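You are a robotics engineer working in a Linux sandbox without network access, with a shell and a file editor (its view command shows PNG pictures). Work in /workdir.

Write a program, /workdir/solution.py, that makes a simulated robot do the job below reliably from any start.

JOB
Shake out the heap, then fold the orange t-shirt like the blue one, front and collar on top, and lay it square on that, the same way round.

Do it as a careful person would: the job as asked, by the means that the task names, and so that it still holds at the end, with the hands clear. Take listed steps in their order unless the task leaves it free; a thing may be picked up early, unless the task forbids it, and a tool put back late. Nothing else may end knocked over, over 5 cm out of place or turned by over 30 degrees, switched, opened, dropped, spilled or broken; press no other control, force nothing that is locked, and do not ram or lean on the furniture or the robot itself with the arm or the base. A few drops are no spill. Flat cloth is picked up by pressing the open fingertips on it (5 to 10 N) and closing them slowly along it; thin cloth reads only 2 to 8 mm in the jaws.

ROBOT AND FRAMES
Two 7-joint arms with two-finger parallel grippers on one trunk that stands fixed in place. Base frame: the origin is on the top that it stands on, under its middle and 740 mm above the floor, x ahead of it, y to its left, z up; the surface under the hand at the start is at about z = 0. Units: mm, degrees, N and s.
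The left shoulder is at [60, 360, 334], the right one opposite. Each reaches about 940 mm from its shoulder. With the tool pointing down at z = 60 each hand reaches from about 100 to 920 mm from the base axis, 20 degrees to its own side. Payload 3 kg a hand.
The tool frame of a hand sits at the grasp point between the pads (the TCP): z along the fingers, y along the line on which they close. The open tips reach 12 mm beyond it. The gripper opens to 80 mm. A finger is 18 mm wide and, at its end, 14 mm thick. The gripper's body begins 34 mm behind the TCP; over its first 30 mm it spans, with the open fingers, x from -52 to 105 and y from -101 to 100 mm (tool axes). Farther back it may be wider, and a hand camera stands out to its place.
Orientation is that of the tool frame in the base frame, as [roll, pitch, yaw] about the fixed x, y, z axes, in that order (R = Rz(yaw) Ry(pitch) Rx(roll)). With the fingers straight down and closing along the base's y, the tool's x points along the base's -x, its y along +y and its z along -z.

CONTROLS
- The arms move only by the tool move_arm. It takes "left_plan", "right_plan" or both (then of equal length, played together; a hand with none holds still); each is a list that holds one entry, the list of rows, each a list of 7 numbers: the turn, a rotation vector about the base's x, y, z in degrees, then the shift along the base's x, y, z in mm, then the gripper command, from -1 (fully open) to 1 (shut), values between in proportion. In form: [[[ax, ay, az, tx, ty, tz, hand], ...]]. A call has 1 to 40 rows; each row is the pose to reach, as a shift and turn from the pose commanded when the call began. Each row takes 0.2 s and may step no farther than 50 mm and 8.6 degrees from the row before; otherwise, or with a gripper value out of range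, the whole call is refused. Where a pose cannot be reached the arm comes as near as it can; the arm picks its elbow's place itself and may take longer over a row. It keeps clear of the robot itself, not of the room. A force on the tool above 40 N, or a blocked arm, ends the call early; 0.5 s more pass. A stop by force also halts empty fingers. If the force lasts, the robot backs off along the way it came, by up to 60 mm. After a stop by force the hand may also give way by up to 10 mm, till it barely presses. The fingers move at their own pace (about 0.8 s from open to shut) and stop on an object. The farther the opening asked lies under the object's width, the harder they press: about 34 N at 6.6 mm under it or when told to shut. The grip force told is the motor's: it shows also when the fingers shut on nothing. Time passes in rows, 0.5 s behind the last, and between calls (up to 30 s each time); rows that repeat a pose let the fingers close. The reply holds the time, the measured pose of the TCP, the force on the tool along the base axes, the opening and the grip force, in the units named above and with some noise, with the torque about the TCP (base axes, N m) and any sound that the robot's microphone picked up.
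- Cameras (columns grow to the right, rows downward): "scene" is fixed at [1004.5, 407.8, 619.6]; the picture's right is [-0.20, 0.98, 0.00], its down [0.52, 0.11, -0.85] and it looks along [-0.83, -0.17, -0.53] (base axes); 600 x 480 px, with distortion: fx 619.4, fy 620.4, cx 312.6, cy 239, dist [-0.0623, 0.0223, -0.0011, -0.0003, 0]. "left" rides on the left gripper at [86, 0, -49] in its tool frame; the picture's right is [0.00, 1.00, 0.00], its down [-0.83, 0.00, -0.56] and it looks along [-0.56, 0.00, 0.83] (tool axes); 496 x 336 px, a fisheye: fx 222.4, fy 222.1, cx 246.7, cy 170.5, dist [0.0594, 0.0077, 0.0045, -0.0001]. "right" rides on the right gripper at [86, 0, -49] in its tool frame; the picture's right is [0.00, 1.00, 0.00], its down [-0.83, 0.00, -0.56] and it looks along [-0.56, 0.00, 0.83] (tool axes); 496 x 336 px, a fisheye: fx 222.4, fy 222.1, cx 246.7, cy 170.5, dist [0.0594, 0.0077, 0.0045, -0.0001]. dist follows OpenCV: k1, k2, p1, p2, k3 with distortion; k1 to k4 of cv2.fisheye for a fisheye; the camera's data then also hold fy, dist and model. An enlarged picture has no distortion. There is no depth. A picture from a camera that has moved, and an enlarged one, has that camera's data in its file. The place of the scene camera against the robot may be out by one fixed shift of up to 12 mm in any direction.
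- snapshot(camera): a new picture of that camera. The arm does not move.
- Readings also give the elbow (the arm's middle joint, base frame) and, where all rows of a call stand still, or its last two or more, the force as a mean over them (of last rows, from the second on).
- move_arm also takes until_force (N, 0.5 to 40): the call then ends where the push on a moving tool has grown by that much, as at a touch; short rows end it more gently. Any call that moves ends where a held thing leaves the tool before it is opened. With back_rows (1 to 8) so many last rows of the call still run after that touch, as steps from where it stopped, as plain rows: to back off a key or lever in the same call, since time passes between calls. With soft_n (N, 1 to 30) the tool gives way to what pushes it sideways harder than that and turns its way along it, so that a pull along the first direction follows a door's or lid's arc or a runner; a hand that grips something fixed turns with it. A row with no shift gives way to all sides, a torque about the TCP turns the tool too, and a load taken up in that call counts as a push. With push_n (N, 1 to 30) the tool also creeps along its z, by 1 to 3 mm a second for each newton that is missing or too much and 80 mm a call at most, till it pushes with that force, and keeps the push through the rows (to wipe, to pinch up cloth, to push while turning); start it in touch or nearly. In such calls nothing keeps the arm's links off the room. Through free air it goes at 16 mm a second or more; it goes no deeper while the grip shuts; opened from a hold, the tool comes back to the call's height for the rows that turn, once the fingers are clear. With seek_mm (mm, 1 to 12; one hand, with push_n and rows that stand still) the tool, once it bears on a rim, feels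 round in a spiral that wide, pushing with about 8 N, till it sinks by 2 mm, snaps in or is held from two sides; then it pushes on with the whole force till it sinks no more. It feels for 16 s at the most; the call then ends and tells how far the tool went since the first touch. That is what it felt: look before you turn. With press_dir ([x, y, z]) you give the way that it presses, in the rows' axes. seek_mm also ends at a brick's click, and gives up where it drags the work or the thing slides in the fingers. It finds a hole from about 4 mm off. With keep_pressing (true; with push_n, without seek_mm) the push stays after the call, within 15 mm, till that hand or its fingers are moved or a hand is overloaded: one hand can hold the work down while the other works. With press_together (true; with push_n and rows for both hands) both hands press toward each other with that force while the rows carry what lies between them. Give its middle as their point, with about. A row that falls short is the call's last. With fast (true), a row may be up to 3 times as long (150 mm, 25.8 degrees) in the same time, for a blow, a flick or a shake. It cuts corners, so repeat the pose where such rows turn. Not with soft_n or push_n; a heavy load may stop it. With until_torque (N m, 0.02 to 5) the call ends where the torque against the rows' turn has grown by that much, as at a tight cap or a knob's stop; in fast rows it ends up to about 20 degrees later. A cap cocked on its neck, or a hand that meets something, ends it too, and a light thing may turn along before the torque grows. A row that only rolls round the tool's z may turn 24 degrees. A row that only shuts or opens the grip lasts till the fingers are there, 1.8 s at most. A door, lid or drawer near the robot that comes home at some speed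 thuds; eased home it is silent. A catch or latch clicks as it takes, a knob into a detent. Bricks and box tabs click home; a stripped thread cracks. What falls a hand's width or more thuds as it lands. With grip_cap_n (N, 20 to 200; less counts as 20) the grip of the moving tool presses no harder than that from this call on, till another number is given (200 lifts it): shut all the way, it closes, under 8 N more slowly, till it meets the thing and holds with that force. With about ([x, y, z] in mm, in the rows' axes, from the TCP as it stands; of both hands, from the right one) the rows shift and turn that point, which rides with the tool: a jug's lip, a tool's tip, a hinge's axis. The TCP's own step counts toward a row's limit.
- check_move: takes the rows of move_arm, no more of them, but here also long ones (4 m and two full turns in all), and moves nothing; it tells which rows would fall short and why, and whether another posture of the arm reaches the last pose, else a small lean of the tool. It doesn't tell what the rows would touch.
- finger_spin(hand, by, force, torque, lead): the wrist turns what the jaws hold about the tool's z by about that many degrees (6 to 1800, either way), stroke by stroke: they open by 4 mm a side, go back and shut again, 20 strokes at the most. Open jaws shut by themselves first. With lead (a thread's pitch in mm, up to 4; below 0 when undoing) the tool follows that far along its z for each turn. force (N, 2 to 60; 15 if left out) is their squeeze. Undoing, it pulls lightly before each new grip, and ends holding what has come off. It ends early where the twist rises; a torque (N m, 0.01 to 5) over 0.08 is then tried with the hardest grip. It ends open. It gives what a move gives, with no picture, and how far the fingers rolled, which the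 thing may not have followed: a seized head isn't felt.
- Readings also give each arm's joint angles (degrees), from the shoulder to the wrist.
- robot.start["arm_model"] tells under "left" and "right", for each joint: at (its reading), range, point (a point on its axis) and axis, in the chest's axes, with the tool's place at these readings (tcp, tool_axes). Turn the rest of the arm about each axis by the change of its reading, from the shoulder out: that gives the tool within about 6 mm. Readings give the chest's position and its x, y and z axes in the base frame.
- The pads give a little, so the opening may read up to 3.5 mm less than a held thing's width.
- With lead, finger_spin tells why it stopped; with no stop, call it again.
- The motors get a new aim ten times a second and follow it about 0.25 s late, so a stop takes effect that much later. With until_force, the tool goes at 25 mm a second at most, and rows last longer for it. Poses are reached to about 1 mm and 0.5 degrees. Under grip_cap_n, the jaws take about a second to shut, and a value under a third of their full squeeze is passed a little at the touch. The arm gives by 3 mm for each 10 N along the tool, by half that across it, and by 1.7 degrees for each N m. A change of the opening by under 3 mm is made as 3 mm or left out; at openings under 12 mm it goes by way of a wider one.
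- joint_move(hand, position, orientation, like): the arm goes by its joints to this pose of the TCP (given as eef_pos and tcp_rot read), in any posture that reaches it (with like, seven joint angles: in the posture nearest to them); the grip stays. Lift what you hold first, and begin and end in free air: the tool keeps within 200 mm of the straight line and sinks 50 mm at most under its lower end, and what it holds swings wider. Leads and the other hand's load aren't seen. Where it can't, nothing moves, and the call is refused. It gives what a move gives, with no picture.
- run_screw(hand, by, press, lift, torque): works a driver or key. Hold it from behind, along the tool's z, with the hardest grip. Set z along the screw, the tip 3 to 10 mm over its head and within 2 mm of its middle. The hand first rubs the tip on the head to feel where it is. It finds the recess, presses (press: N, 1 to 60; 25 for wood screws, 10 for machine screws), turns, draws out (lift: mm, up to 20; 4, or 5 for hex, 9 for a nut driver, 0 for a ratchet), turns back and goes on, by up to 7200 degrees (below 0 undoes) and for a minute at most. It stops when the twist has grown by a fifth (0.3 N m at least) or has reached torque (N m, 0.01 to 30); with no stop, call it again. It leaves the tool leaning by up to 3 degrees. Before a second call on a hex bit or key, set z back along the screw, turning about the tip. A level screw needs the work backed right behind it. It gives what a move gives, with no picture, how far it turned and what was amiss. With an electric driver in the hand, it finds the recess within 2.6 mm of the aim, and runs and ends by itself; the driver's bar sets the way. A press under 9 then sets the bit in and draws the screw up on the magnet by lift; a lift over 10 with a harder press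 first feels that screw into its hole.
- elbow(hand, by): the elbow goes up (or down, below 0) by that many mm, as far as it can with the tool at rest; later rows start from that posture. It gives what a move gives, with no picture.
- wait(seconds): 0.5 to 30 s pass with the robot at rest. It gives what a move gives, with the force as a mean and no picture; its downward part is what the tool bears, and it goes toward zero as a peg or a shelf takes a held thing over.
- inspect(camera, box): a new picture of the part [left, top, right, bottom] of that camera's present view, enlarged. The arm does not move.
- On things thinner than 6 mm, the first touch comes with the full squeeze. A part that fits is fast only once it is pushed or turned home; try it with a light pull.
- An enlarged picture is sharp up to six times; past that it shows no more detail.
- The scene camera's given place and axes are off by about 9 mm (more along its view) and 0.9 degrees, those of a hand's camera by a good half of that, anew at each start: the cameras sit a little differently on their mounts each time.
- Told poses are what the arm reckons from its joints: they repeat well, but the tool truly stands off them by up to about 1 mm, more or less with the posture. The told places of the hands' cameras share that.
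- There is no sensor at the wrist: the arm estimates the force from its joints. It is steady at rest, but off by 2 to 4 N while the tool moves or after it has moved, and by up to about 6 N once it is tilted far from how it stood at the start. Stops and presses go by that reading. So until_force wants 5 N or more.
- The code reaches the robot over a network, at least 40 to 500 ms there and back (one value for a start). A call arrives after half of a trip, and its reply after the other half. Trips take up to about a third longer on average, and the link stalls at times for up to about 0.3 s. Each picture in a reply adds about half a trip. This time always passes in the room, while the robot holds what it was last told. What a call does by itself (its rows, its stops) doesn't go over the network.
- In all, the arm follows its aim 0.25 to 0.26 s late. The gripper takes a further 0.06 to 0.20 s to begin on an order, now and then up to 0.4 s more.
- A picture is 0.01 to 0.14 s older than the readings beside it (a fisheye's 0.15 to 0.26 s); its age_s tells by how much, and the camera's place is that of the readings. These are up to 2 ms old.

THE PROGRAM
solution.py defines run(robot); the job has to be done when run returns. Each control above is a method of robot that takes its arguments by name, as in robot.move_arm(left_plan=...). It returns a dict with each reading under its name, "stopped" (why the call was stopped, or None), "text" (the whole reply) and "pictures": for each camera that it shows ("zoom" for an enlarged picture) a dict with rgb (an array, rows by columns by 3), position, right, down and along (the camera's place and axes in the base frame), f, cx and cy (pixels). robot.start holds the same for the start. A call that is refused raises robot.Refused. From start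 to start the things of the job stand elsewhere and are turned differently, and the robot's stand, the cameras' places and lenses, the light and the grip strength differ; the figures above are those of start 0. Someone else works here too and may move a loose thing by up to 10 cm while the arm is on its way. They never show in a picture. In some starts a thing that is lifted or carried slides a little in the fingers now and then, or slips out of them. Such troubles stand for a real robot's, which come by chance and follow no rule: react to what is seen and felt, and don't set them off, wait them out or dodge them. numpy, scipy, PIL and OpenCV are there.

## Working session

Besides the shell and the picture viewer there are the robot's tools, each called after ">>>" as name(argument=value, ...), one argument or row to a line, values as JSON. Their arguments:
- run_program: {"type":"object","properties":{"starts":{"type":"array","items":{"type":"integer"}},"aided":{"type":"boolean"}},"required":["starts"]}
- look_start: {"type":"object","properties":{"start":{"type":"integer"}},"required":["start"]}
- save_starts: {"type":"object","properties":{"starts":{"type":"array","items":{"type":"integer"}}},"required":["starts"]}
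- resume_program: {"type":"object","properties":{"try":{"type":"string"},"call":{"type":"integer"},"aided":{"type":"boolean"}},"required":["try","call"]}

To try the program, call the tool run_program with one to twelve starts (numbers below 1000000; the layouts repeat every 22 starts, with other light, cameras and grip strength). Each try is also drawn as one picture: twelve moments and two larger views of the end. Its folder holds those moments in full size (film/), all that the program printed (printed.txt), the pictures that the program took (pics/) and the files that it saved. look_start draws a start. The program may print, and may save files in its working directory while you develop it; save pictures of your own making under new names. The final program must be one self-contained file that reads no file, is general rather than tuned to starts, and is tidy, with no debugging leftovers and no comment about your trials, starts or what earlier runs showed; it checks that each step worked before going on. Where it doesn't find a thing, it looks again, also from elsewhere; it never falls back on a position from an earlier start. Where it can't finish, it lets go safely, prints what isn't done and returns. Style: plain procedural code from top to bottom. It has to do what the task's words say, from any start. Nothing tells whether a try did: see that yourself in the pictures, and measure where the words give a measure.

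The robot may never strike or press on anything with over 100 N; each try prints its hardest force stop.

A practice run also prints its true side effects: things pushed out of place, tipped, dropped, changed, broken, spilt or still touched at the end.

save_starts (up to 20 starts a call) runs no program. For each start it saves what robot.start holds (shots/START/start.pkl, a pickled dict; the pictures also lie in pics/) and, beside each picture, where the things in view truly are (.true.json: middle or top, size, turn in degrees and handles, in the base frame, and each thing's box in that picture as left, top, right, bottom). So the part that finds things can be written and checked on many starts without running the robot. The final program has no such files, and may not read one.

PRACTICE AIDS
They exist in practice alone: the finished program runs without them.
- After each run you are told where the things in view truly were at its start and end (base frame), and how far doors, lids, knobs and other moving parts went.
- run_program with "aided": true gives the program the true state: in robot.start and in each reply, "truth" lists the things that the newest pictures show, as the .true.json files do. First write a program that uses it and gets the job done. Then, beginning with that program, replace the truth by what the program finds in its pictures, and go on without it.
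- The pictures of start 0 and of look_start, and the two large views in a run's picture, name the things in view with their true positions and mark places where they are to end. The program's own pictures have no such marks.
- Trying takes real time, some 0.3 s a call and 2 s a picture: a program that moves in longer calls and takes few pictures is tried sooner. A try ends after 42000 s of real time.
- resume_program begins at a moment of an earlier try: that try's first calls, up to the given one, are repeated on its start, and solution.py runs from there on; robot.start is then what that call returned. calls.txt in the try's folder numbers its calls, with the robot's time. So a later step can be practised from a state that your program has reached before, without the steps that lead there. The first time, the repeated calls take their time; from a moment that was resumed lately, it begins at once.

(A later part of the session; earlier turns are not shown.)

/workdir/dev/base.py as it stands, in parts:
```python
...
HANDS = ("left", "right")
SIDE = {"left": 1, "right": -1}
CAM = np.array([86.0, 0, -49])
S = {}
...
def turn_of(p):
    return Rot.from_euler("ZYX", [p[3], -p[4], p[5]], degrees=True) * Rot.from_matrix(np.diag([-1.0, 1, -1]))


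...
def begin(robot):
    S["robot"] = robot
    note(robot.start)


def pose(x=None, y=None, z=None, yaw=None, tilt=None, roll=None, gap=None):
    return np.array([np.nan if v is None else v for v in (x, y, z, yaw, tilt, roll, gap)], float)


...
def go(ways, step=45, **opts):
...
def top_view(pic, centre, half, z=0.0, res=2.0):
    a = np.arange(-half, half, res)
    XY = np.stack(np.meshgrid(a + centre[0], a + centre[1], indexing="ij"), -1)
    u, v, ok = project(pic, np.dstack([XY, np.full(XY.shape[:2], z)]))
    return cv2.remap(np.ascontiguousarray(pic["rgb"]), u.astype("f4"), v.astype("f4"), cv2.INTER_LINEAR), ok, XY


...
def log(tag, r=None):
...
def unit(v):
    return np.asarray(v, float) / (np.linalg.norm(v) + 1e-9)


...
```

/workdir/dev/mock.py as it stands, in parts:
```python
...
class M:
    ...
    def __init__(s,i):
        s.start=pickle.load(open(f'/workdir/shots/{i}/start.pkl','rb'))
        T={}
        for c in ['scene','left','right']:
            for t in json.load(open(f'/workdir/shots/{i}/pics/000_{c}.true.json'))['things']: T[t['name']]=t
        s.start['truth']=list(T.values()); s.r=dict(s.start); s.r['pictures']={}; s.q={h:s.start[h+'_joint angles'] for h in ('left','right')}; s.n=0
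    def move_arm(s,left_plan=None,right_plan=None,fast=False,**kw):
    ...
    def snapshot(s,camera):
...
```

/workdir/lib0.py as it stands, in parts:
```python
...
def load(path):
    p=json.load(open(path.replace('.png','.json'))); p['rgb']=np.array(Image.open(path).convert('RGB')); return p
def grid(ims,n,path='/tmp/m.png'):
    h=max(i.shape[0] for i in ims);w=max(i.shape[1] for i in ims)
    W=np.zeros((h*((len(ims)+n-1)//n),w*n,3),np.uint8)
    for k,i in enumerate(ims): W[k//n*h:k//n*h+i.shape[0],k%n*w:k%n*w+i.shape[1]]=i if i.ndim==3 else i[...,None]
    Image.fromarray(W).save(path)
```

View /tmp/m.png

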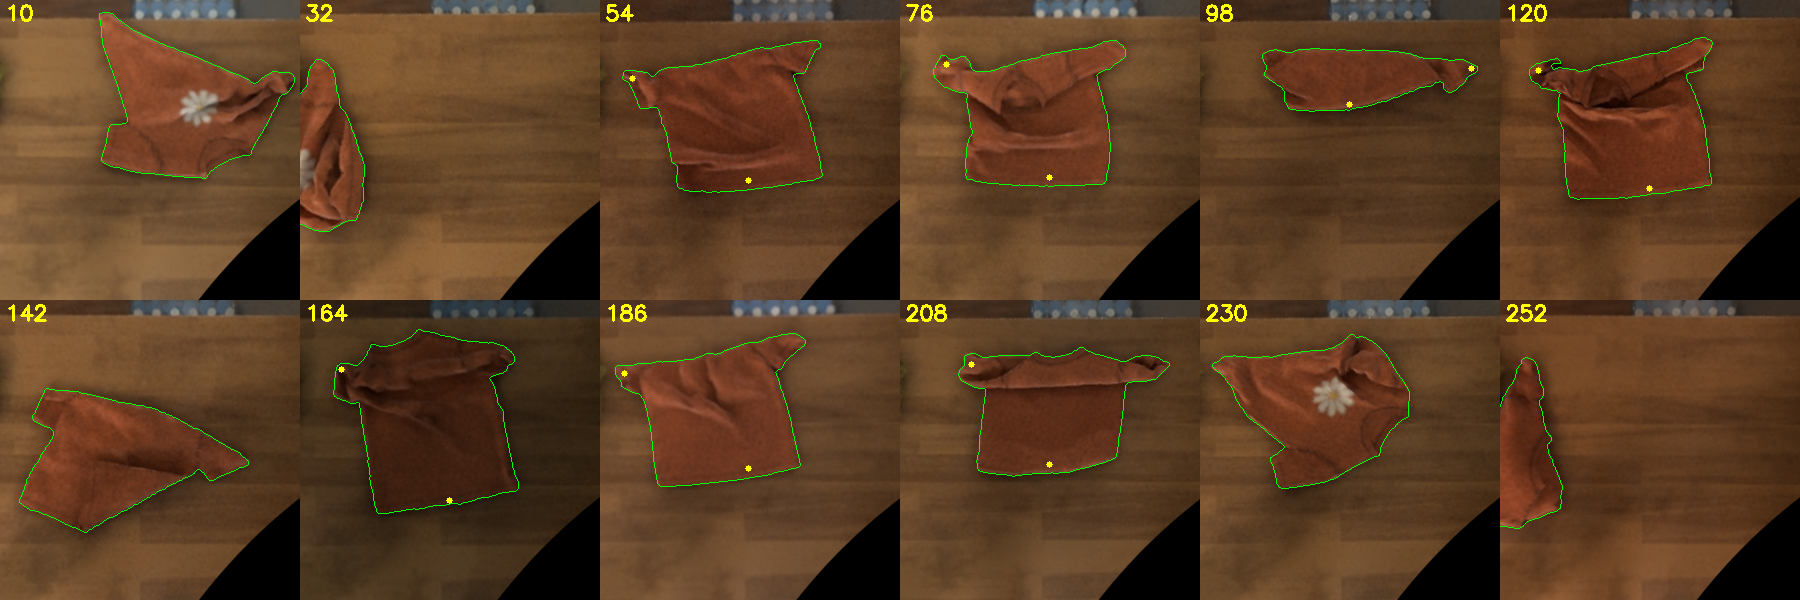

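```bash
cd /workdir && grep -A1 '^\[c\]' runs/006_start186/log.txt; sed -n 25,40p runs/006_start186/calls.txt; cat > dev/e5.py <<'E'
PARK = {h: pose(420, 420 * SIDE[h], 380, -60 * SIDE[h], 0, 0, 80) for h in HANDS}


def look(c, tag):
    h = "right"
    p = pose(0, 0, 0, 45, -22, 0, 80)
    p[:3] = np.array([*c, 470]) - turn_of(p).apply(CAM)
    go({h: [p], "left": [PARK["left"]]}, 100)
    r = S["robot"].snapshot(camera=h)
    o = log(tag, r)
    rgb, ok, XY = top_view(r["pictures"][h], c, 300, 4, 1)
    if "start" in os.getcwd():
        cv2.imwrite(f"v_{tag}.png", rgb[::-1, ::-1, ::-1])
    S["robot"].snapshot(camera="scene")
    return o


def pinch(spots):
    go({h: [pose(*(S[h][:2] + p) / 2, 250), pose(*p, 130, yaw, tilt, 0, 50), pose(z=60)] for h, (p, yaw, tilt) in spots.items()}, 100)
    go({h: [pose(z=35), pose(z=26)] for h in spots})
    go({h: [pose()] * 4 + [pose(gap=0)] for h in spots}, push_n=7)
    log("pinched")


def shake(hs, amp=45, n=2):
    go({h: [pose(z=S[h][2] + d) for d in [-amp, amp] * n + [0]] for h in hs}, 140)


def release(hs):
    go({h: [pose(gap=35), pose(z=S[h][2] + 40), pose(z=160)] for h in hs}, 100)


def run(robot):
    begin(robot)
    o = log("start", robot.snapshot(camera="right"))
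    C = np.array(o["own_corners"])[:, :2]
    a, b = sorted(C[np.argsort(C[:, 0])[:2]], key=lambda p: -p[1])
    e = unit(a - b)
    n = np.array([e[1], -e[0]])
    yaw = np.degrees(np.arctan2(n[1], n[0]))
    pinch({"left": (a - 16 * e + 18 * n, yaw - 90, 0), "right": (b + 16 * e + 18 * n, yaw + 90, 0)})
    d = np.linalg.norm(S["left"][:2] - S["right"][:2]) + 8
    at = lambda x, z: {h: [pose(x, -60 + SIDE[h] * d / 2, z, -90 * SIDE[h], 0)] for h in HANDS}
    go({h: at(330, 200)[h] + at(450, 470)[h] for h in HANDS}, 70)
    log("lifted", robot.snapshot(camera="scene"))
    shake(HANDS)
    log("shaken", robot.snapshot(camera="scene"))
    go({h: at(690, 440)[h] + at(660, 340)[h] + at(330, 50)[h] + at(260, 22)[h] for h in HANDS})
    release(HANDS)
    look([450, -60], "e")
E
cat dev/base.py dev/e5.py > solution.py; python3 - <<'E'
import json
print(json.load(open('/workdir/shots/10/pics/000_left.true.json')))
E
```

```text
[c] t=73.0 real=752 l:[420, 421, 379, -60, 0] op 80.0 F [0.3, 1.1, 0.2] r:[503, -56, 392, 44, -22] op 80.0 F [-1.2, -1.4, 1.3]
     own [[423, -196, 2], [386, 88, 4], [594, 149, 1], [675, -199, 11]] neck [559, -46, 2] open 0.64 top 29.0
25 61.7 s move_arm
26 62.6 s move_arm
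27 63.5 s move_arm
28 64.4 s move_arm
29 66.1 s move_arm
30 69.5 s move_arm
31 71.3 s move_arm
32 73.0 s move_arm
33 73.2 s snapshot
34 73.5 s inspect
35 76.1 s move_arm
36 85.8 s move_arm
37 88.3 s move_arm
38 89.2 s move_arm
39 90.1 s move_arm
40 91.1 s move_arm
{'time_s': 0.0, 'things': [{'name': 'orange t-shirt', 'centre': [363.0, 434.0, 33.0], 'corners': [[300.0, 517.0, 3.0], [260.0, 376.0, 10.0], [445.0, 362.0, 7.0], [433.0, 509.0, 14.0]], 'top_z': 117.0, 'own_corners': [[416.0, 344.0, 3.0], [404.0, 433.0, 1.0], [422.0, 515.0, 4.0], [277.0, 381.0, 1.0]], 'lies_open': 0.23, 'neck': [305.0, 517.0, 11.0], 'box': [136, 35, 250, 143]}, {'name': 'folded blue t-shirt', 'centre': [584.0, 299.0, 30.0], 'size': [180.0, 199.0, 20.0], 'yaw': 175.0, 'tilt': 0, 'foot_top_z': [20.0, 41.0], 'box': [109, 162, 192, 224]}, {'name': 'folded yellow t-shirt', 'centre': [589.0, 294.0, 10.0], 'size': [180.0, 199.0, 20.0], 'yaw': 172.0, 'tilt': 0, 'foot_top_z': [-2.0, 22.0], 'box': [116, 159, 190, 189]}]}
```

```bash
cd /workdir && sed -i "s/s.start\['truth'\]=list(T.values());/s.start['truth']=list(T.values()); import os; [t.update(own_corners=json.loads(os.environ['OWN'])) for t in s.start['truth'] if 'OWN' in os.environ and 'own_corners' in t];/" dev/mock.py && OWN='[[423, -196, 2], [386, 88, 4], [594, 149, 1], [675, -199, 11]]' python3 dev/mock.py 10
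```

```text
!! call 6 gap 146 pole 112  REACH right row 20 [ 260. -191.   22.] e=0 0 q=[ 53.  15. -22. 174. -37. -10. -23.]
!! call 7 gap 146 pole 112  REACH right row 2 [ 260. -191.  160.] e=0 0 q=[-88.  69. 106. 174. -72.  71.  -4.]
op 117.0
[pinched] t=5.6 real=0 l:[406, 74, 26, -83, 0] op 4 F [0.0, 0.0, 0.0] r:[439, -178, 26, 97, 0] op 4 F [0.0, 0.0, 0.0]
     own [[423, -196, 2], [386, 88, 4], [594, 149, 1], [675, -199, 11]] neck [305, 517, 11] open 0.23 top 117.0
[lifted] t=8.0 real=0 l:[450, 71, 470, -90, 0] op 4 F [0.0, 0.0, 0.0] r:[450, -191, 470, 90, 0] op 4 F [0.0, 0.0, 0.0]
     own [[423, -196, 2], [386, 88, 4], [594, 149, 1], [675, -199, 11]] neck [305, 517, 11] open 0.23 top 117.0
[shaken] t=9.8 real=0 l:[450, 71, 470, -90, 0] op 4 F [0.0, 0.0, 0.0] r:[450, -191, 470, 90, 0] op 4 F [0.0, 0.0, 0.0]
     own [[423, -196, 2], [386, 88, 4], [594, 149, 1], [675, -199, 11]] neck [305, 517, 11] open 0.23 top 117.0
[e] t=18.0 real=0 l:[420, 420, 380, -60, 0] op 80.0 F [0.0, 0.0, 0.0] r:[493, -17, 392, 45, -22] op 80.0 F [0.0, 0.0, 0.0]
     own [[423, -196, 2], [386, 88, 4], [594, 149, 1], [675, -199, 11]] neck [305, 517, 11] open 0.23 top 117.0
```

```bash
cd /workdir && sed -i 's/-60 + SIDE/0 + SIDE/; s/at(330, 50)\[h\] + at(260, 22)/at(350, 50)[h] + at(290, 22)/; s/look(\[450, -60\]/look([470, 0]/' dev/e5.py && cat dev/base.py dev/e5.py > solution.py && OWN='[[423, -196, 2], [386, 88, 4], [594, 149, 1], [675, -199, 11]]' python3 dev/mock.py 10 | grep '!!'
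```

```text
(no output)
```

>>> resume_program(
  try="006_start186",
  call=32,
  aided=true,
)

```text
start 186: the program ran to its end; ended at 95 s after 13 calls; force stops 0; side effects: none; picture: runs/008_start186/film.png
truly, at the start (base frame, mm): orange t-shirt middle [363.0, 434.0, 33.0], its own corners (two of the hem, then the upper outer ends) [[416.0, 344.0, 3.0], [404.0, 433.0, 1.0], [422.0, 515.0, 4.0], [277.0, 381.0, 1.0]], the middle of its top edge [305.0, 517.0, 11.0], 23% lying open; folded blue t-shirt middle [584.0, 299.0, 30.0], turned 175.0 degrees; folded yellow t-shirt middle [589.0, 294.0, 10.0], turned 172.0 degrees
truly, at the end (base frame, mm): orange t-shirt middle [463.0, 7.0, 5.0], its own corners (two of the hem, then the upper outer ends) [[273.0, -141.0, 2.0], [281.0, 145.0, 7.0], [538.0, 173.0, 1.0], [533.0, -138.0, 1.0]], the middle of its top edge [635.0, 1.0, 2.0], 90% lying open; folded blue t-shirt middle [584.0, 299.0, 30.0], turned 175.0 degrees; folded yellow t-shirt middle [589.0, 294.0, 10.0], turned 172.0 degrees
```

```bash
cd /workdir; ls runs | tail -2; cat runs/008*/log.txt
```

```text
007_start9
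008_start186
[start] t=73.0 real=489 l:[420, 421, 379, -60, 0] op 80.0 F [0.3, 1.1, 0.2] r:[503, -57, 392, 44, -22] op 80.0 F [-1.2, -1.4, 1.3]
     own [[423, -196, 2], [386, 88, 4], [594, 149, 1], [675, -199, 11]] neck [559, -46, 2] open 0.64 top 29.0
[pinched] t=79.6 real=507 l:[407, 74, 15, -83, 0] op 3.1 F [0.0, 1.3, 6.6] r:[439, -177, 18, 98, 0] op 1.8 F [0.0, -0.5, 5.8]
     own [[430, -191, 3], [406, 88, 5], [593, 149, 1], [675, -204, 10]] neck [558, -46, 2] open 0.63 top 29.0
[lifted] t=82.1 real=522 l:[449, 132, 467, -90, 0] op 3.1 F [0.3, 0.9, -0.8] r:[450, -130, 469, 90, 0] op 1.8 F [0.6, -0.7, -0.2]
     own [[439, -142, 452], [449, 145, 456], [476, 182, 166], [464, -126, 155]] neck [493, 3, 111] open 0.21 top 473.0
[shaken] t=84.8 real=535 l:[448, 130, 467, -90, 0] op 3.1 F [0.1, -0.4, -0.5] r:[450, -131, 468, 90, 0] op 1.8 F [-0.4, -0.1, 1.9]
     own [[439, -143, 451], [448, 144, 456], [427, 178, 163], [420, -134, 156]] neck [455, 4, 105] open 0.12 top 473.0
[e] t=94.0 real=572 l:[421, 420, 380, -60, 0] op 79.6 F [-0.1, -0.4, 0.0] r:[513, 44, 394, 45, -22] op 80.0 F [-0.8, -0.5, 2.1]
     own [[273, -141, 2], [281, 145, 7], [538, 173, 1], [533, -138, 1]] neck [635, 1, 2] open 0.9 top 35.0
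```

View /workdir/runs/008_start186/film.png

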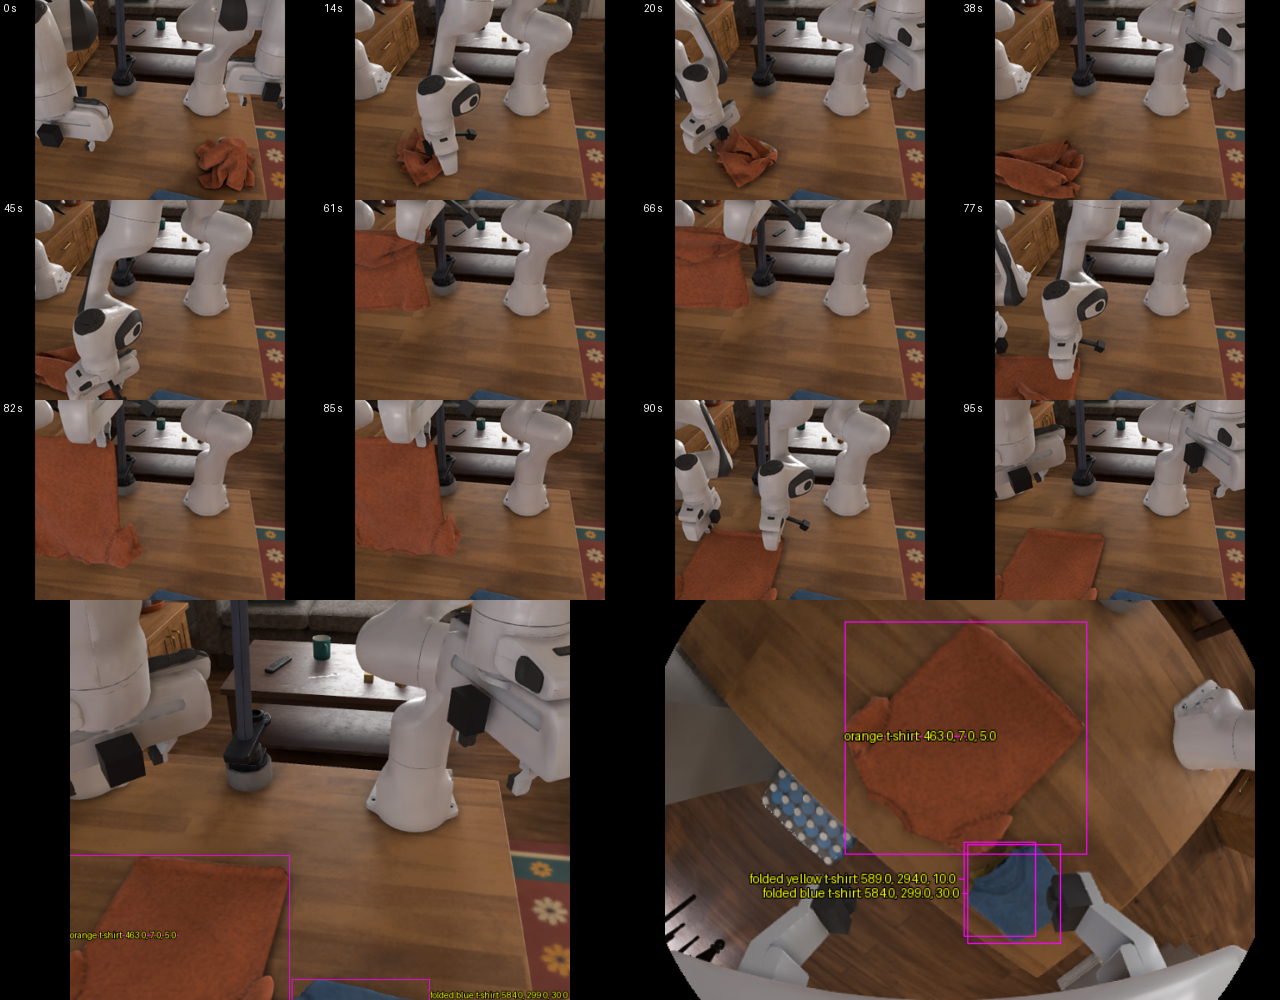

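View /workdir/runs/008_start186/v_e.png

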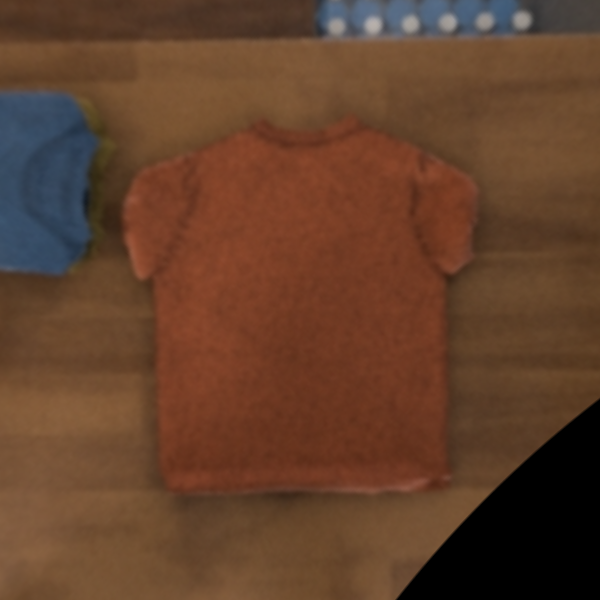

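```bash
cd /workdir
tail -5 runs/008_start186/calls.txt; python3 - <<'E'
s=open('/workdir/dev/e5.py').read()
s=s[:s.index('def run')]
open('/workdir/dev/c5.py','w').write(s)
E
cat > dev/e6.py <<'E'
def arc(p, q, hgt, tilt=0, z1=24, n=6):
    return [pose(*(p + (q - p) * (1 - np.cos(a)) / 2), 16 + (z1 - 16) * a / np.pi + hgt * np.sin(a), None, tilt * a / np.pi) for a in np.linspace(0, np.pi, n + 1)[1:]]


def run(robot):
    begin(robot)
    for sg, hs, hh, tl in ((1, "left", "right", 0), (-1, "right", "left", 1)):
        P = {hs: np.array([550, 2 + sg * 158.0]), hh: np.array([302, 2 + sg * 130.0])}
        pinch({h: (P[h], -90 * SIDE[h], 0) for h in HANDS})
        go({h: arc(P[h], P[h] * [1, -1] + [0, 4 + sg * 170], abs(P[h][1] - 2) - 85, tl * (-40 if h == hs else 18)) for h in HANDS})
        log("folded", robot.snapshot(camera="scene"))
        release(HANDS)
        look([470, 0], f"f{sg}")
E
cat dev/base.py dev/c5.py dev/e6.py > solution.py && python3 dev/mock.py 10 | grep '!!'
```

```text
41 90.1 s move_arm
42 92.1 s move_arm
43 94.0 s move_arm
44 94.1 s snapshot
45 94.5 s snapshot
!! call 6 gap -7 pole 167 
!! call 11 gap 5 pole 142 
```

```bash
cd /workdir && python3 - <<'E'
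s=open('/workdir/dev/c5.py').read()
s=s.replace("""def pinch(spots):
""","""def pinch(spots):
    go({"right": [pose(400, -250, 300, 90, 0)]}, 100)
""").replace("""    go({h: [p], "left": [PARK["left"]]}, 100)""","""    go({"left": [PARK["left"]], "right": [pose(400, -250, 300, 90, 0)]}, 100)
    go({h: [p]}, 100)""")
open('/workdir/dev/c5.py','w').write(s)
E
cat dev/base.py dev/c5.py dev/e6.py > solution.py && python3 dev/mock.py 10 | grep '!!'
```

```text
!! call 14 gap 2 pole 142 
```

```bash
cd /workdir && python3 - <<'E'
s=open('/workdir/dev/c5.py').read()
s=s.replace("""    go({"right": [pose(400, -250, 300, 90, 0)]}, 100)
    go({h: [pose(*(S[h][:2] + p) / 2, 250), pose(*p, 130, yaw, tilt, 0, 50), pose(z=60)] for h, (p, yaw, tilt) in spots.items()}, 100)
""","""    for h in HANDS[::-1]:
        if h in spots:
            p, yaw, tilt = spots[h]
            go({h: [pose(*(S[h][:2] + p) / 2, 250), pose(*p, 130, yaw, tilt, 0, 50), pose(z=60)]}, 100)
""")
open('/workdir/dev/c5.py','w').write(s)
E
cat dev/base.py dev/c5.py dev/e6.py > solution.py && python3 dev/mock.py 10 | grep '!!'
```

```text
!! call 14 gap 10 pole 142 
```

>>> resume_program(
  try="008_start186",
  call=43,
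  aided=true,
)

```text
start 186: the program ran to its end; ended at 141 s after 22 calls; force stops 0; side effects: none; picture: runs/009_start186/film.png
truly, at the start (base frame, mm): orange t-shirt middle [363.0, 434.0, 33.0], its own corners (two of the hem, then the upper outer ends) [[416.0, 344.0, 3.0], [404.0, 433.0, 1.0], [422.0, 515.0, 4.0], [277.0, 381.0, 1.0]], the middle of its top edge [305.0, 517.0, 11.0], 23% lying open; folded blue t-shirt middle [584.0, 299.0, 30.0], turned 175.0 degrees; folded yellow t-shirt middle [589.0, 294.0, 10.0], turned 172.0 degrees
truly, at the end (base frame, mm): orange t-shirt middle [473.0, -6.0, 11.0], its own corners (two of the hem, then the upper outer ends) [[326.0, -151.0, 2.0], [289.0, 29.0, 2.0], [551.0, 35.0, 11.0], [548.0, -16.0, 13.0]], the middle of its top edge [637.0, 3.0, 2.0], 42% lying open; folded blue t-shirt middle [584.0, 299.0, 30.0], turned 175.0 degrees; folded yellow t-shirt middle [589.0, 294.0, 10.0], turned 172.0 degrees
```

```bash
cd /workdir; d=$(ls -d runs/* | tail -1); cat $d/log.txt; python3 - $d <<'E'
from lib0 import *
import glob,sys
d=sys.argv[1]
ims=[np.array(Image.open(f).convert('RGB')) for f in sorted(glob.glob(d+'/v_*.png'))[::-1]+sorted(glob.glob(d+'/pics/*scene.png'))[-4:]]
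grid(ims,3)
E
```

```text
[pinched] t=106.1 real=142 l:[551, 160, 18, -90, 0] op 6.0 F [-0.7, 0.2, 7.4] r:[303, 132, 15, 90, 0] op 3.4 F [0.7, -1.7, 6.2]
     own [[271, -131, 2], [298, 149, 1], [551, 176, 1], [533, -138, 1]] neck [635, 5, 2] open 0.88 top 35.0
[folded] t=108.0 real=160 l:[550, 13, 23, -90, 0] op 6.0 F [-4.0, 2.1, 4.3] r:[302, 41, 22, 90, 0] op 3.4 F [1.3, -1.5, 4.2]
     own [[271, -132, 2], [292, 55, 2], [550, 30, 6], [533, -138, 1]] neck [637, 2, 2] open 0.61 top 35.0
[f1] t=119.0 real=211 l:[419, 420, 380, -60, 0] op 80.0 F [0.3, 0.1, 0.4] r:[513, 42, 393, 45, -22] op 79.3 F [-1.1, -2.3, 1.2]
     own [[271, -131, 2], [292, 52, 2], [549, 30, 12], [533, -138, 1]] neck [637, 1, 2] open 0.61 top 38.0
  OFF left [318. -54. 162. -82.  -0.   0.  50.] [ 302. -128.   60.  -90.    0.    0.   50.] None [33.3, 6.6, 24.5, 139.5, -5.2, 34.9, -20.0] ['left hand out of reach, approached as far as the arm can: row 7 (row 7: the arm would meet the other arm; short by 5.0 mm and 1.0 degrees)', "left joints allow a turn about the tool's z of: [0.0, -110.0]"]
[pinched] t=128.3 real=235 l:[318, -54, 15, -82, 0] op 0.0 F [0.0, 0.0, 5.2] r:[550, -155, 18, 90, 0] op 6.1 F [0.9, 0.1, 6.7]
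     own [[282, -145, 2], [292, 43, 2], [552, 31, 12], [549, -136, 1]] neck [637, -3, 2] open 0.6 top 38.0
[folded] t=130.4 real=254 l:[301, -38, 22, -82, 18] op 0.0 F [0.5, 0.1, -0.6] r:[551, -10, 26, 90, -40] op 6.1 F [-1.9, -6.5, 13.0]
     own [[326, -152, 2], [289, 29, 3], [551, 34, 9], [548, -9, 5]] neck [636, 0, 2] open 0.42 top 33.0
  OFF left [302. -38.  83. -82.  17.   0.  35.] [301. -38. 160. -82.  18.  -0.  35.] None [23.0, 18.8, 27.0, 151.3, -26.0, -3.1, -8.2] ['left hand out of reach, approached as far as the arm can: row 3 (row 3: the arm would meet the other arm; short by 77.0 mm and 0.0 degrees)', "left joints allow a turn about the tool's z of: [240.0, -200.0]", "right joints allow a turn about the tool's z of: [170.0, -180.0]"]
[f-1] t=140.2 real=285 l:[419, 420, 380, -60, 0] op 79.6 F [-0.6, -0.3, -0.8] r:[514, 42, 392, 45, -22] op 80.0 F [-0.6, -2.9, 1.2]
     own [[326, -151, 2], [289, 29, 2], [551, 35, 11], [548, -16, 13]] neck [637, 3, 2] open 0.42 top 46.0
```

View /tmp/m.png

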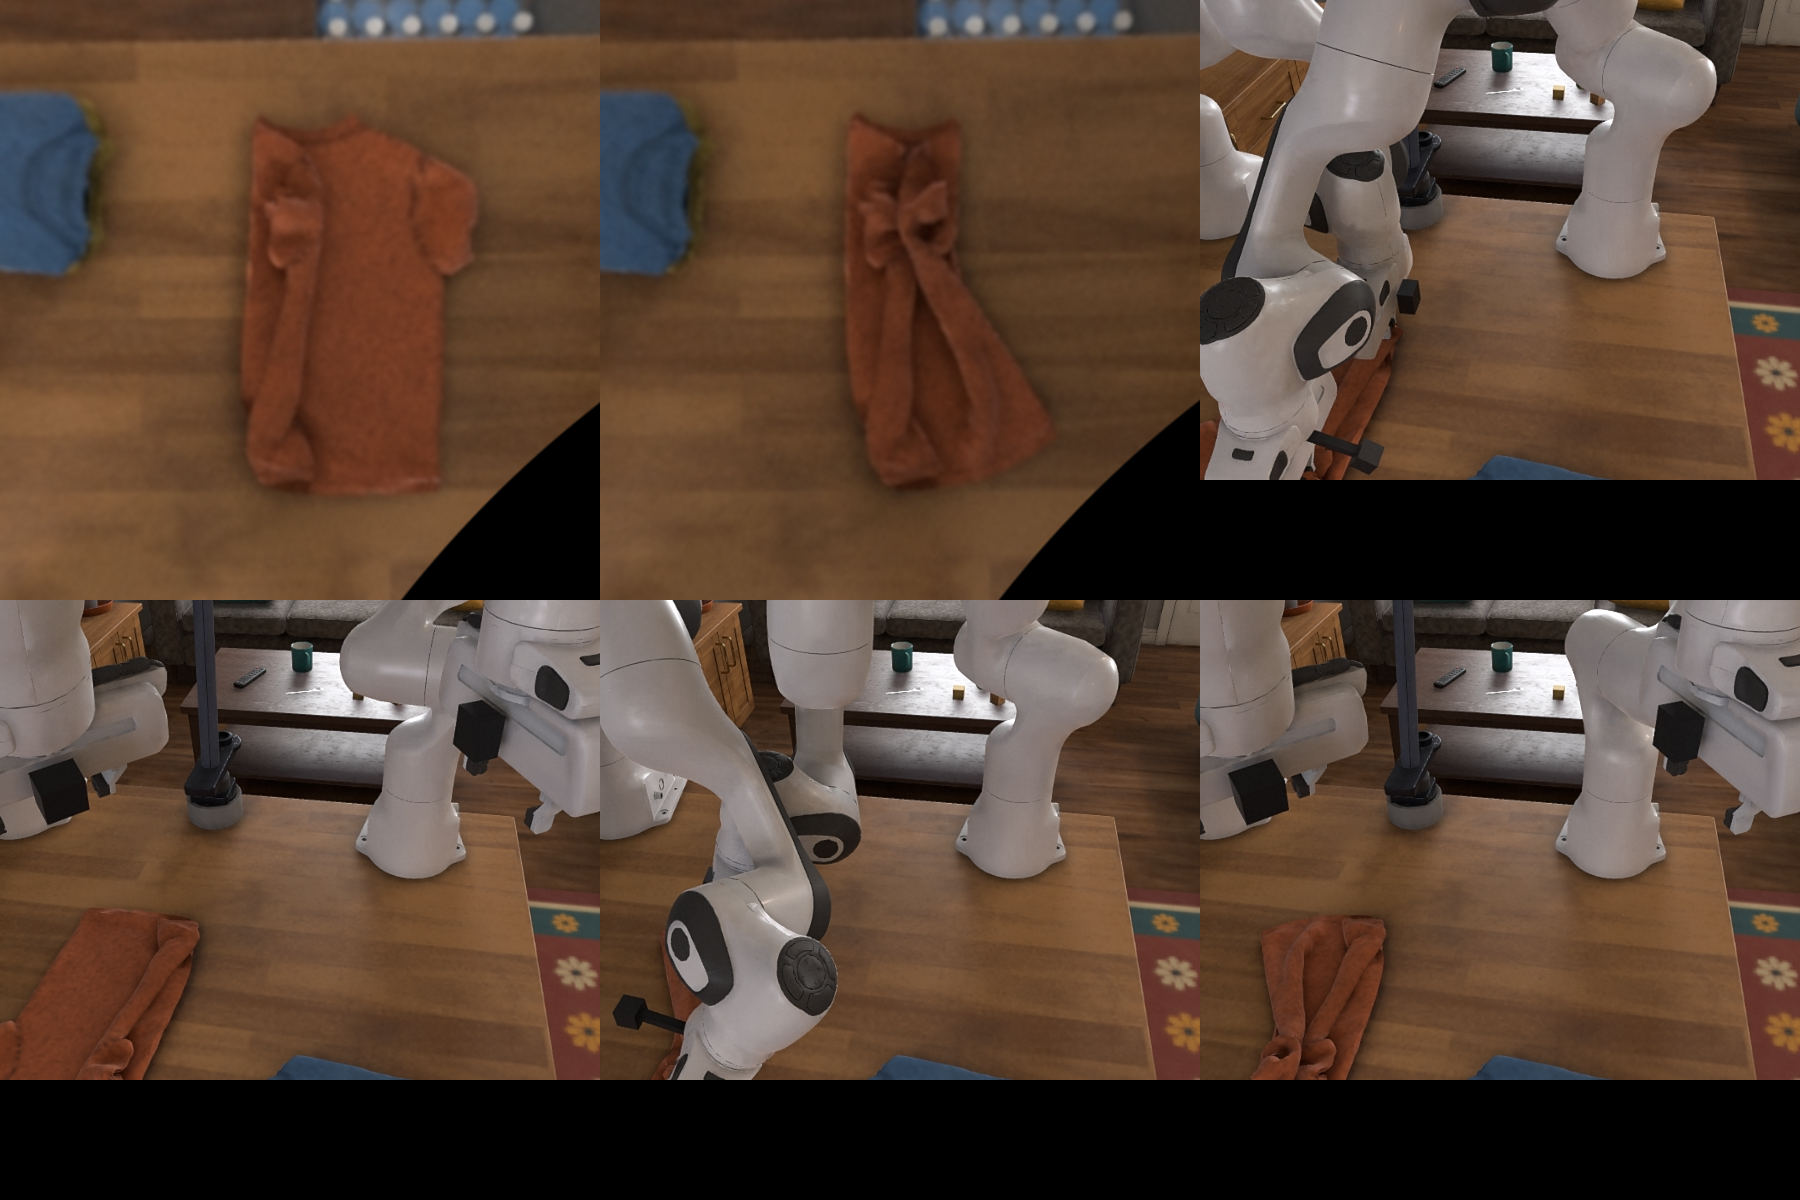

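```bash
cd /workdir
cat > dev/c6.py <<'E'
PARK = {h: pose(380, 380 * SIDE[h], 300, -20 * SIDE[h], 0, 0, 80) for h in HANDS}
SEQ = [0]


def look(c, tag, h="right", z=400):
    o = HANDS[h == "left"]
    p = pose(0, 0, 0, 0, -25, 0, 80)
    p[:3] = np.array([c[0] - 20, c[1], z]) - turn_of(p).apply(CAM)
    if np.linalg.norm((S[o] - PARK[o])[:3]) > 20:
        go({o: [PARK[o]]}, 100)
    go({h: [p]}, 100)
    r = S["robot"].snapshot(camera=h)
    o = log(tag, r)
    rgb, ok, XY = top_view(r["pictures"][h], c, 225, 8, 1)
    rgb[::50, ::5] = 255
    rgb[25::50, ::5] = rgb[::5, 25::50] = 255
    rgb = top_view(r["pictures"][h], c, 225, 8, 1)[0]
    for k in range(25, 450, 50):
        rgb[k, 25::50] = 255
    SEQ[0] += 1
    if "start" in os.getcwd():
        cv2.imwrite(f"v_{SEQ[0]}{tag}.png", rgb[::-1, ::-1, ::-1])
    return o


def yaw_for(h, d):
    a = np.degrees(np.arctan2(d[1], d[0])) + 90
    return (a + 45 * SIDE[h] + 90) % 180 - 90 - 45 * SIDE[h]


def grab(h, edge, d, gap, out=2, top=0, force=7):
    """pinch across an edge; d points inward"""
    o = HANDS[h == "left"]
    if np.linalg.norm((S[o] - PARK[o])[:3]) > 20:
        go({o: [PARK[o]]}, 100)
    edge, d = np.array(edge, float), unit(d)
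    c = edge + d * (gap / 2 - out)
    go({h: [pose(*c, 130, yaw_for(h, d), 0, 0, gap), pose(z=60 + top)]}, 100)
    go({h: [pose(z=35 + top), pose(z=24 + top)]})
    go({h: [pose()] * 4 + [pose(*(c + d * (gap - g) / 2), gap=g) for g in (gap * .7, max(gap * .4, 12), 0)] + [pose()]}, push_n=force)
    log("pinched")
    return edge + d * (gap - out)


def swing(h, q, hgt, z1=26, n=6):
    p = S[h][:2].copy()
    z0 = S[h][2]
    go({h: [pose(*(p + (q - p) * (1 - np.cos(a)) / 2), z0 + (z1 - z0) * a / np.pi + hgt * np.sin(a)) for a in np.linspace(0, np.pi, n + 1)[1:]]})
    log("swung")


def let_go(h, d, gap=40, sweep=15):
    p = S[h][:2].copy()
    d = unit(d)
    go({h: [pose(*(p + d * gap / 4), gap=gap / 2), pose(*(p + d * gap / 2), gap=gap), pose(), pose(*(p + d * (gap / 2 + sweep)), S[h][2] + 15), pose(z=S[h][2] + 55), pose(z=140)]})
E
cat > dev/e7.py <<'E'
def run(robot):
    begin(robot)
    grab("left", (545, 177), (0, -1), 36)
    swing("left", np.array([545, 40]), 50)
    let_go("left", (0, -1))
    o = look([460, 0], "sl", "left")
    c = o["own_corners"][1]
    grab("left", (c[0] + 20, c[1]), (0, -1), 28)
    swing("left", np.array([299, 58]), 28)
    let_go("left", (0, -1))
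    look([460, 0], "hem", "left")
    grab("right", (297, -142), (0, 1), 28)
    swing("right", np.array([297, -48]), 40)
    let_go("right", (0, 1))
    look([460, 0], "hem2")
E
cat > show.sh <<'E'
#!/bin/bash
cd /workdir; d=$(ls -d runs/* | tail -1); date; echo $d; cat $d/log.txt; python3 - $d <<'P'
from lib0 import *
import glob,sys
d=sys.argv[1]
ims=[np.array(Image.open(f).convert('RGB')) for f in sorted(glob.glob(d+'/v_*.png'))]
if ims: grid(ims,min(4,len(ims)))
P
E
chmod +x show.sh; cat dev/base.py dev/c6.py dev/e7.py > solution.py && OWN='[[273, -141, 2], [281, 145, 7], [538, 173, 1], [533, -138, 1]]' python3 dev/mock.py 10 | grep -v '^[[ ]'
```

```text
!! call 15 gap 343 pole 166  REACH right row 2 [ 318. -193.  172.] e=0 0 q=[ 41. -26. -10. 172.  -8.  34.  33.]
```

```bash
cd /workdir && sed -i 's/pose(380, 380 \* SIDE/pose(440, 360 * SIDE/' dev/c6.py && cat dev/base.py dev/c6.py dev/e7.py > solution.py && OWN='[[273, -141, 2], [281, 145, 7], [538, 173, 1], [533, -138, 1]]' python3 dev/mock.py 10 | grep -v '^[[ ]'; python3 -c "
import sys;sys.path.insert(0,'dev');import kin;print(kin.AM['left'])"
```

```text
{'at': [-20.9, -25.3, -0.4, 142.22, -0.21, 63.07, -21.15], 'range': [[-164.0, 164.0], [-99.0, 99.0], [-164.0, 164.0], [6.0, 174.0], [-164.0, 164.0], [-33.0, 179.0], [-209.0, 119.0]], 'point': [[60.0, 360.0, 0.0], [60.0, 360.0, 0.0], [-66.2, 311.8, 285.7], [3.3, 339.0, 321.0], [357.3, 476.4, 220.7], [357.3, 476.4, 220.7], [439.4, 508.2, 113.7]], 'axis': [[0.0, 0.0, -1.0], [-0.3567, 0.9342, 0.0], [0.3992, 0.1524, -0.9041], [-0.3626, 0.9319, -0.003], [-0.8314, -0.3221, 0.4528], [-0.3611, 0.9325, 0.0003], [0.0, -0.0003, 1.0]], 'slides': [False, False, False, False, False, False, False], 'tcp': [439.4, 508.2, 13.7], 'tool_axes': [[-1.0, -0.0003, 0.0], [-0.0003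, 1.0, 0.0003], [0.0, 0.0003, -1.0]]}
```

>>> resume_program(
  try="008_start186",
  call=43,
  aided=true,
)

```text
start 186: the program ran to its end; ended at 131 s after 23 calls; force stops 0; side effects: none; picture: runs/010_start186/film.png
truly, at the start (base frame, mm): orange t-shirt middle [363.0, 434.0, 33.0], its own corners (two of the hem, then the upper outer ends) [[416.0, 344.0, 3.0], [404.0, 433.0, 1.0], [422.0, 515.0, 4.0], [277.0, 381.0, 1.0]], the middle of its top edge [305.0, 517.0, 11.0], 23% lying open; folded blue t-shirt middle [584.0, 299.0, 30.0], turned 175.0 degrees; folded yellow t-shirt middle [589.0, 294.0, 10.0], turned 172.0 degrees
truly, at the end (base frame, mm): orange t-shirt middle [460.0, -13.0, 8.0], its own corners (two of the hem, then the upper outer ends) [[268.0, -52.0, 16.0], [278.0, 53.0, 25.0], [533.0, 32.0, 20.0], [521.0, -133.0, 1.0]], the middle of its top edge [632.0, -5.0, 2.0], 65% lying open; folded blue t-shirt middle [585.0, 299.0, 30.0], turned 175.0 degrees; folded yellow t-shirt middle [589.0, 294.0, 10.0], turned 172.0 degrees
```

```bash
/workdir/show.sh
```

```text
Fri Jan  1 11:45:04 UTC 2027
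runs/010_start186
[pinched] t=101.6 real=23 l:[546, 143, 16, 0, 0] op 6.6 F [-0.1, 2.9, 7.4] r:[440, -360, 299, 20, 0] op 80.0 F [0.1, -1.0, 2.4]
     own [[273, -141, 2], [281, 146, 7], [541, 147, 1], [533, -138, 1]] neck [635, 1, 2] open 0.88 top 35.0
[swung] t=103.5 real=35 l:[544, 40, 24, 0, 0] op 6.1 F [-0.8, 0.1, 3.1] r:[440, -360, 299, 20, 0] op 80.0 F [0.1, -1.1, 2.4]
     own [[270, -139, 2], [297, 150, 12], [538, 43, 9], [533, -138, 1]] neck [635, 1, 2] open 0.74 top 36.0
[sl] t=106.9 real=51 l:[498, 0, 319, 0, -25] op 79.6 F [-0.2, -0.4, -0.3] r:[440, -360, 299, 20, 0] op 80.0 F [1.2, -0.1, 1.5]
     own [[270, -139, 2], [297, 151, 9], [537, 36, 19], [533, -138, 1]] neck [636, -1, 2] open 0.73 top 37.0
[pinched] t=112.5 real=67 l:[317, 124, 16, 0, 0] op 3.0 F [-1.6, 2.2, 4.8] r:[440, -360, 299, 20, 0] op 80.0 F [0.6, -2.9, 2.4]
     own [[269, -137, 2], [304, 136, 11], [535, 36, 19], [533, -138, 1]] neck [636, 0, 2] open 0.74 top 36.0
[swung] t=114.3 real=77 l:[298, 58, 24, 0, 0] op 3.0 F [-0.8, 1.2, 1.1] r:[440, -360, 299, 20, 0] op 80.0 F [1.2, -2.8, 2.9]
     own [[270, -140, 2], [286, 70, 21], [533, 33, 20], [533, -138, 1]] neck [636, 0, 2] open 0.7 top 35.0
[hem] t=117.8 real=87 l:[497, 0, 320, 0, -25] op 80.0 F [-0.9, -1.1, -0.4] r:[440, -360, 299, 20, 0] op 80.0 F [-1.4, -1.5, 1.9]
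     own [[270, -140, 2], [278, 52, 25], [533, 33, 20], [533, -138, 1]] neck [636, 0, 2] open 0.71 top 35.0
[pinched] t=125.5 real=107 l:[440, 360, 299, -20, 0] op 80.0 F [0.1, 1.5, -0.4] r:[298, -117, 20, 0, 0] op 1.8 F [1.1, -1.0, 4.5]
     own [[277, -134, 2], [278, 52, 25], [533, 33, 20], [533, -138, 1]] neck [636, 0, 2] open 0.7 top 35.0
[swung] t=127.4 real=116 l:[440, 360, 300, -20, 0] op 80.0 F [0.6, 1.6, -0.5] r:[296, -48, 25, 0, 0] op 1.8 F [0.4, 0.1, 0.6]
     own [[268, -51, 17], [278, 53, 25], [533, 32, 20], [521, -133, 1]] neck [631, -5, 2] open 0.63 top 36.0
[hem2] t=131.0 real=125 l:[440, 360, 300, -20, 0] op 80.0 F [0.8, 0.4, 0.5] r:[497, 0, 320, 0, -25] op 79.8 F [-0.9, 0.0, 1.8]
     own [[268, -52, 16], [278, 53, 25], [533, 32, 20], [521, -133, 1]] neck [632, -5, 2] open 0.65 top 35.0
```

View /tmp/m.png

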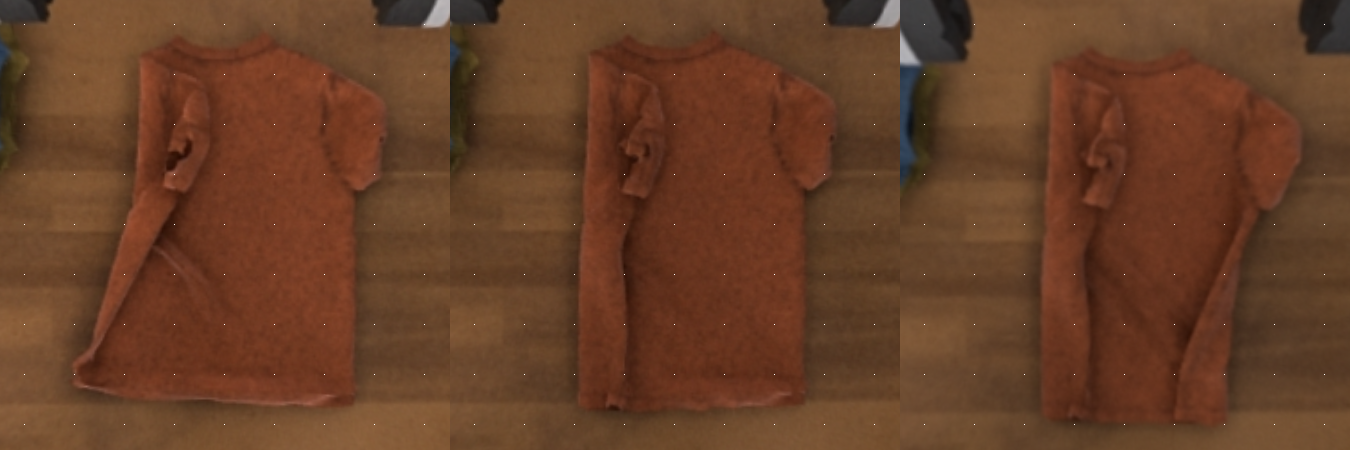

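```bash
cd /workdir
tail -3 runs/010_start186/calls.txt; cat > dev/e8.py <<'E'
def run(robot):
    begin(robot)
    grab("right", (540, -180), (0, 1), 28)
    swing("right", np.array([540, -30]), 65)
    let_go("right", (0, 1), 30, 25)
    look([460, 0], "sl", "left")
    grab("left", (632, -3), (-1, 0), 40, top=0)
    swing("left", np.array([285, -3]), 150, 36, 8)
    let_go("left", (-1, 0))
    look([460, 0], "half", "left")
E
cat dev/base.py dev/c6.py dev/e8.py > solution.py && python3 dev/mock.py 10 | grep -v '^[[ ]'
```

```text
64 129.7 s move_arm
65 131.0 s move_arm
66 131.2 s snapshot
```

>>> resume_program(
  try="010_start186",
  call=65,
  aided=true,
)

```text
start 186: the program ran to its end; ended at 158 s after 15 calls; force stops 0; side effects: none; picture: runs/011_start186/film.png
truly, at the start (base frame, mm): orange t-shirt middle [363.0, 434.0, 33.0], its own corners (two of the hem, then the upper outer ends) [[416.0, 344.0, 3.0], [404.0, 433.0, 1.0], [422.0, 515.0, 4.0], [277.0, 381.0, 1.0]], the middle of its top edge [305.0, 517.0, 11.0], 23% lying open; folded blue t-shirt middle [584.0, 299.0, 30.0], turned 175.0 degrees; folded yellow t-shirt middle [589.0, 294.0, 10.0], turned 172.0 degrees
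truly, at the end (base frame, mm): orange t-shirt middle [368.0, -3.0, 17.0], its own corners (two of the hem, then the upper outer ends) [[271.0, -55.0, 16.0], [277.0, 53.0, 24.0], [389.0, 71.0, 20.0], [414.0, -81.0, 19.0]], the middle of its top edge [280.0, 1.0, 8.0], 31% lying open; folded blue t-shirt middle [585.0, 299.0, 30.0], turned 175.0 degrees; folded yellow t-shirt middle [589.0, 294.0, 10.0], turned 172.0 degrees
```

```bash
/workdir/show.sh
```

```text
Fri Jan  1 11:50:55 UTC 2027
runs/011_start186
[pinched] t=135.9 real=146 l:[440, 360, 300, -20, 0] op 80.0 F [-0.9, 0.6, -0.4] r:[540, -154, 18, 0, 0] op 4.2 F [0.4, -1.4, 6.6]
     own [[271, -54, 15], [278, 53, 25], [533, 32, 20], [521, -131, 1]] neck [632, -5, 2] open 0.65 top 34.0
[swung] t=137.8 real=159 l:[440, 360, 300, -20, 0] op 80.0 F [-1.0, 0.8, -0.1] r:[539, -29, 25, 0, 0] op 4.2 F [-0.1, -0.2, 3.8]
     own [[271, -52, 15], [278, 53, 25], [533, 32, 20], [537, -54, 13]] neck [633, -3, 2] open 0.56 top 34.0
[sl] t=143.3 real=177 l:[497, 0, 319, 0, -25] op 80.0 F [-0.8, 0.0, -1.1] r:[439, -360, 299, 20, 0] op 80.0 F [0.2, -1.3, 2.0]
     own [[271, -53, 15], [278, 53, 25], [535, 36, 26], [536, -44, 25]] neck [633, -3, 2] open 0.56 top 38.0
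[pinched] t=149.0 real=195 l:[594, -4, 15, -90, 0] op 2.7 F [-0.5, 2.6, 7.8] r:[439, -360, 300, 20, 0] op 80.0 F [0.8, -0.3, 2.4]
     own [[271, -53, 15], [278, 53, 25], [535, 35, 26], [535, -44, 25]] neck [596, -4, 5] open 0.54 top 38.0
[swung] t=153.0 real=218 l:[284, -2, 32, -90, 0] op 2.6 F [1.0, 0.7, 0.7] r:[439, -360, 299, 20, 0] op 80.0 F [-0.2, -0.9, 2.2]
     own [[271, -55, 16], [278, 52, 24], [390, 71, 20], [414, -80, 19]] neck [285, -3, 22] open 0.31 top 66.0
[half] t=157.5 real=234 l:[497, -1, 319, 0, -25] op 79.6 F [-0.9, -0.9, -0.6] r:[439, -360, 299, 20, 0] op 80.0 F [0.0, -1.5, 2.3]
     own [[271, -55, 16], [277, 53, 24], [389, 71, 20], [414, -81, 19]] neck [280, 1, 8] open 0.31 top 62.0
```

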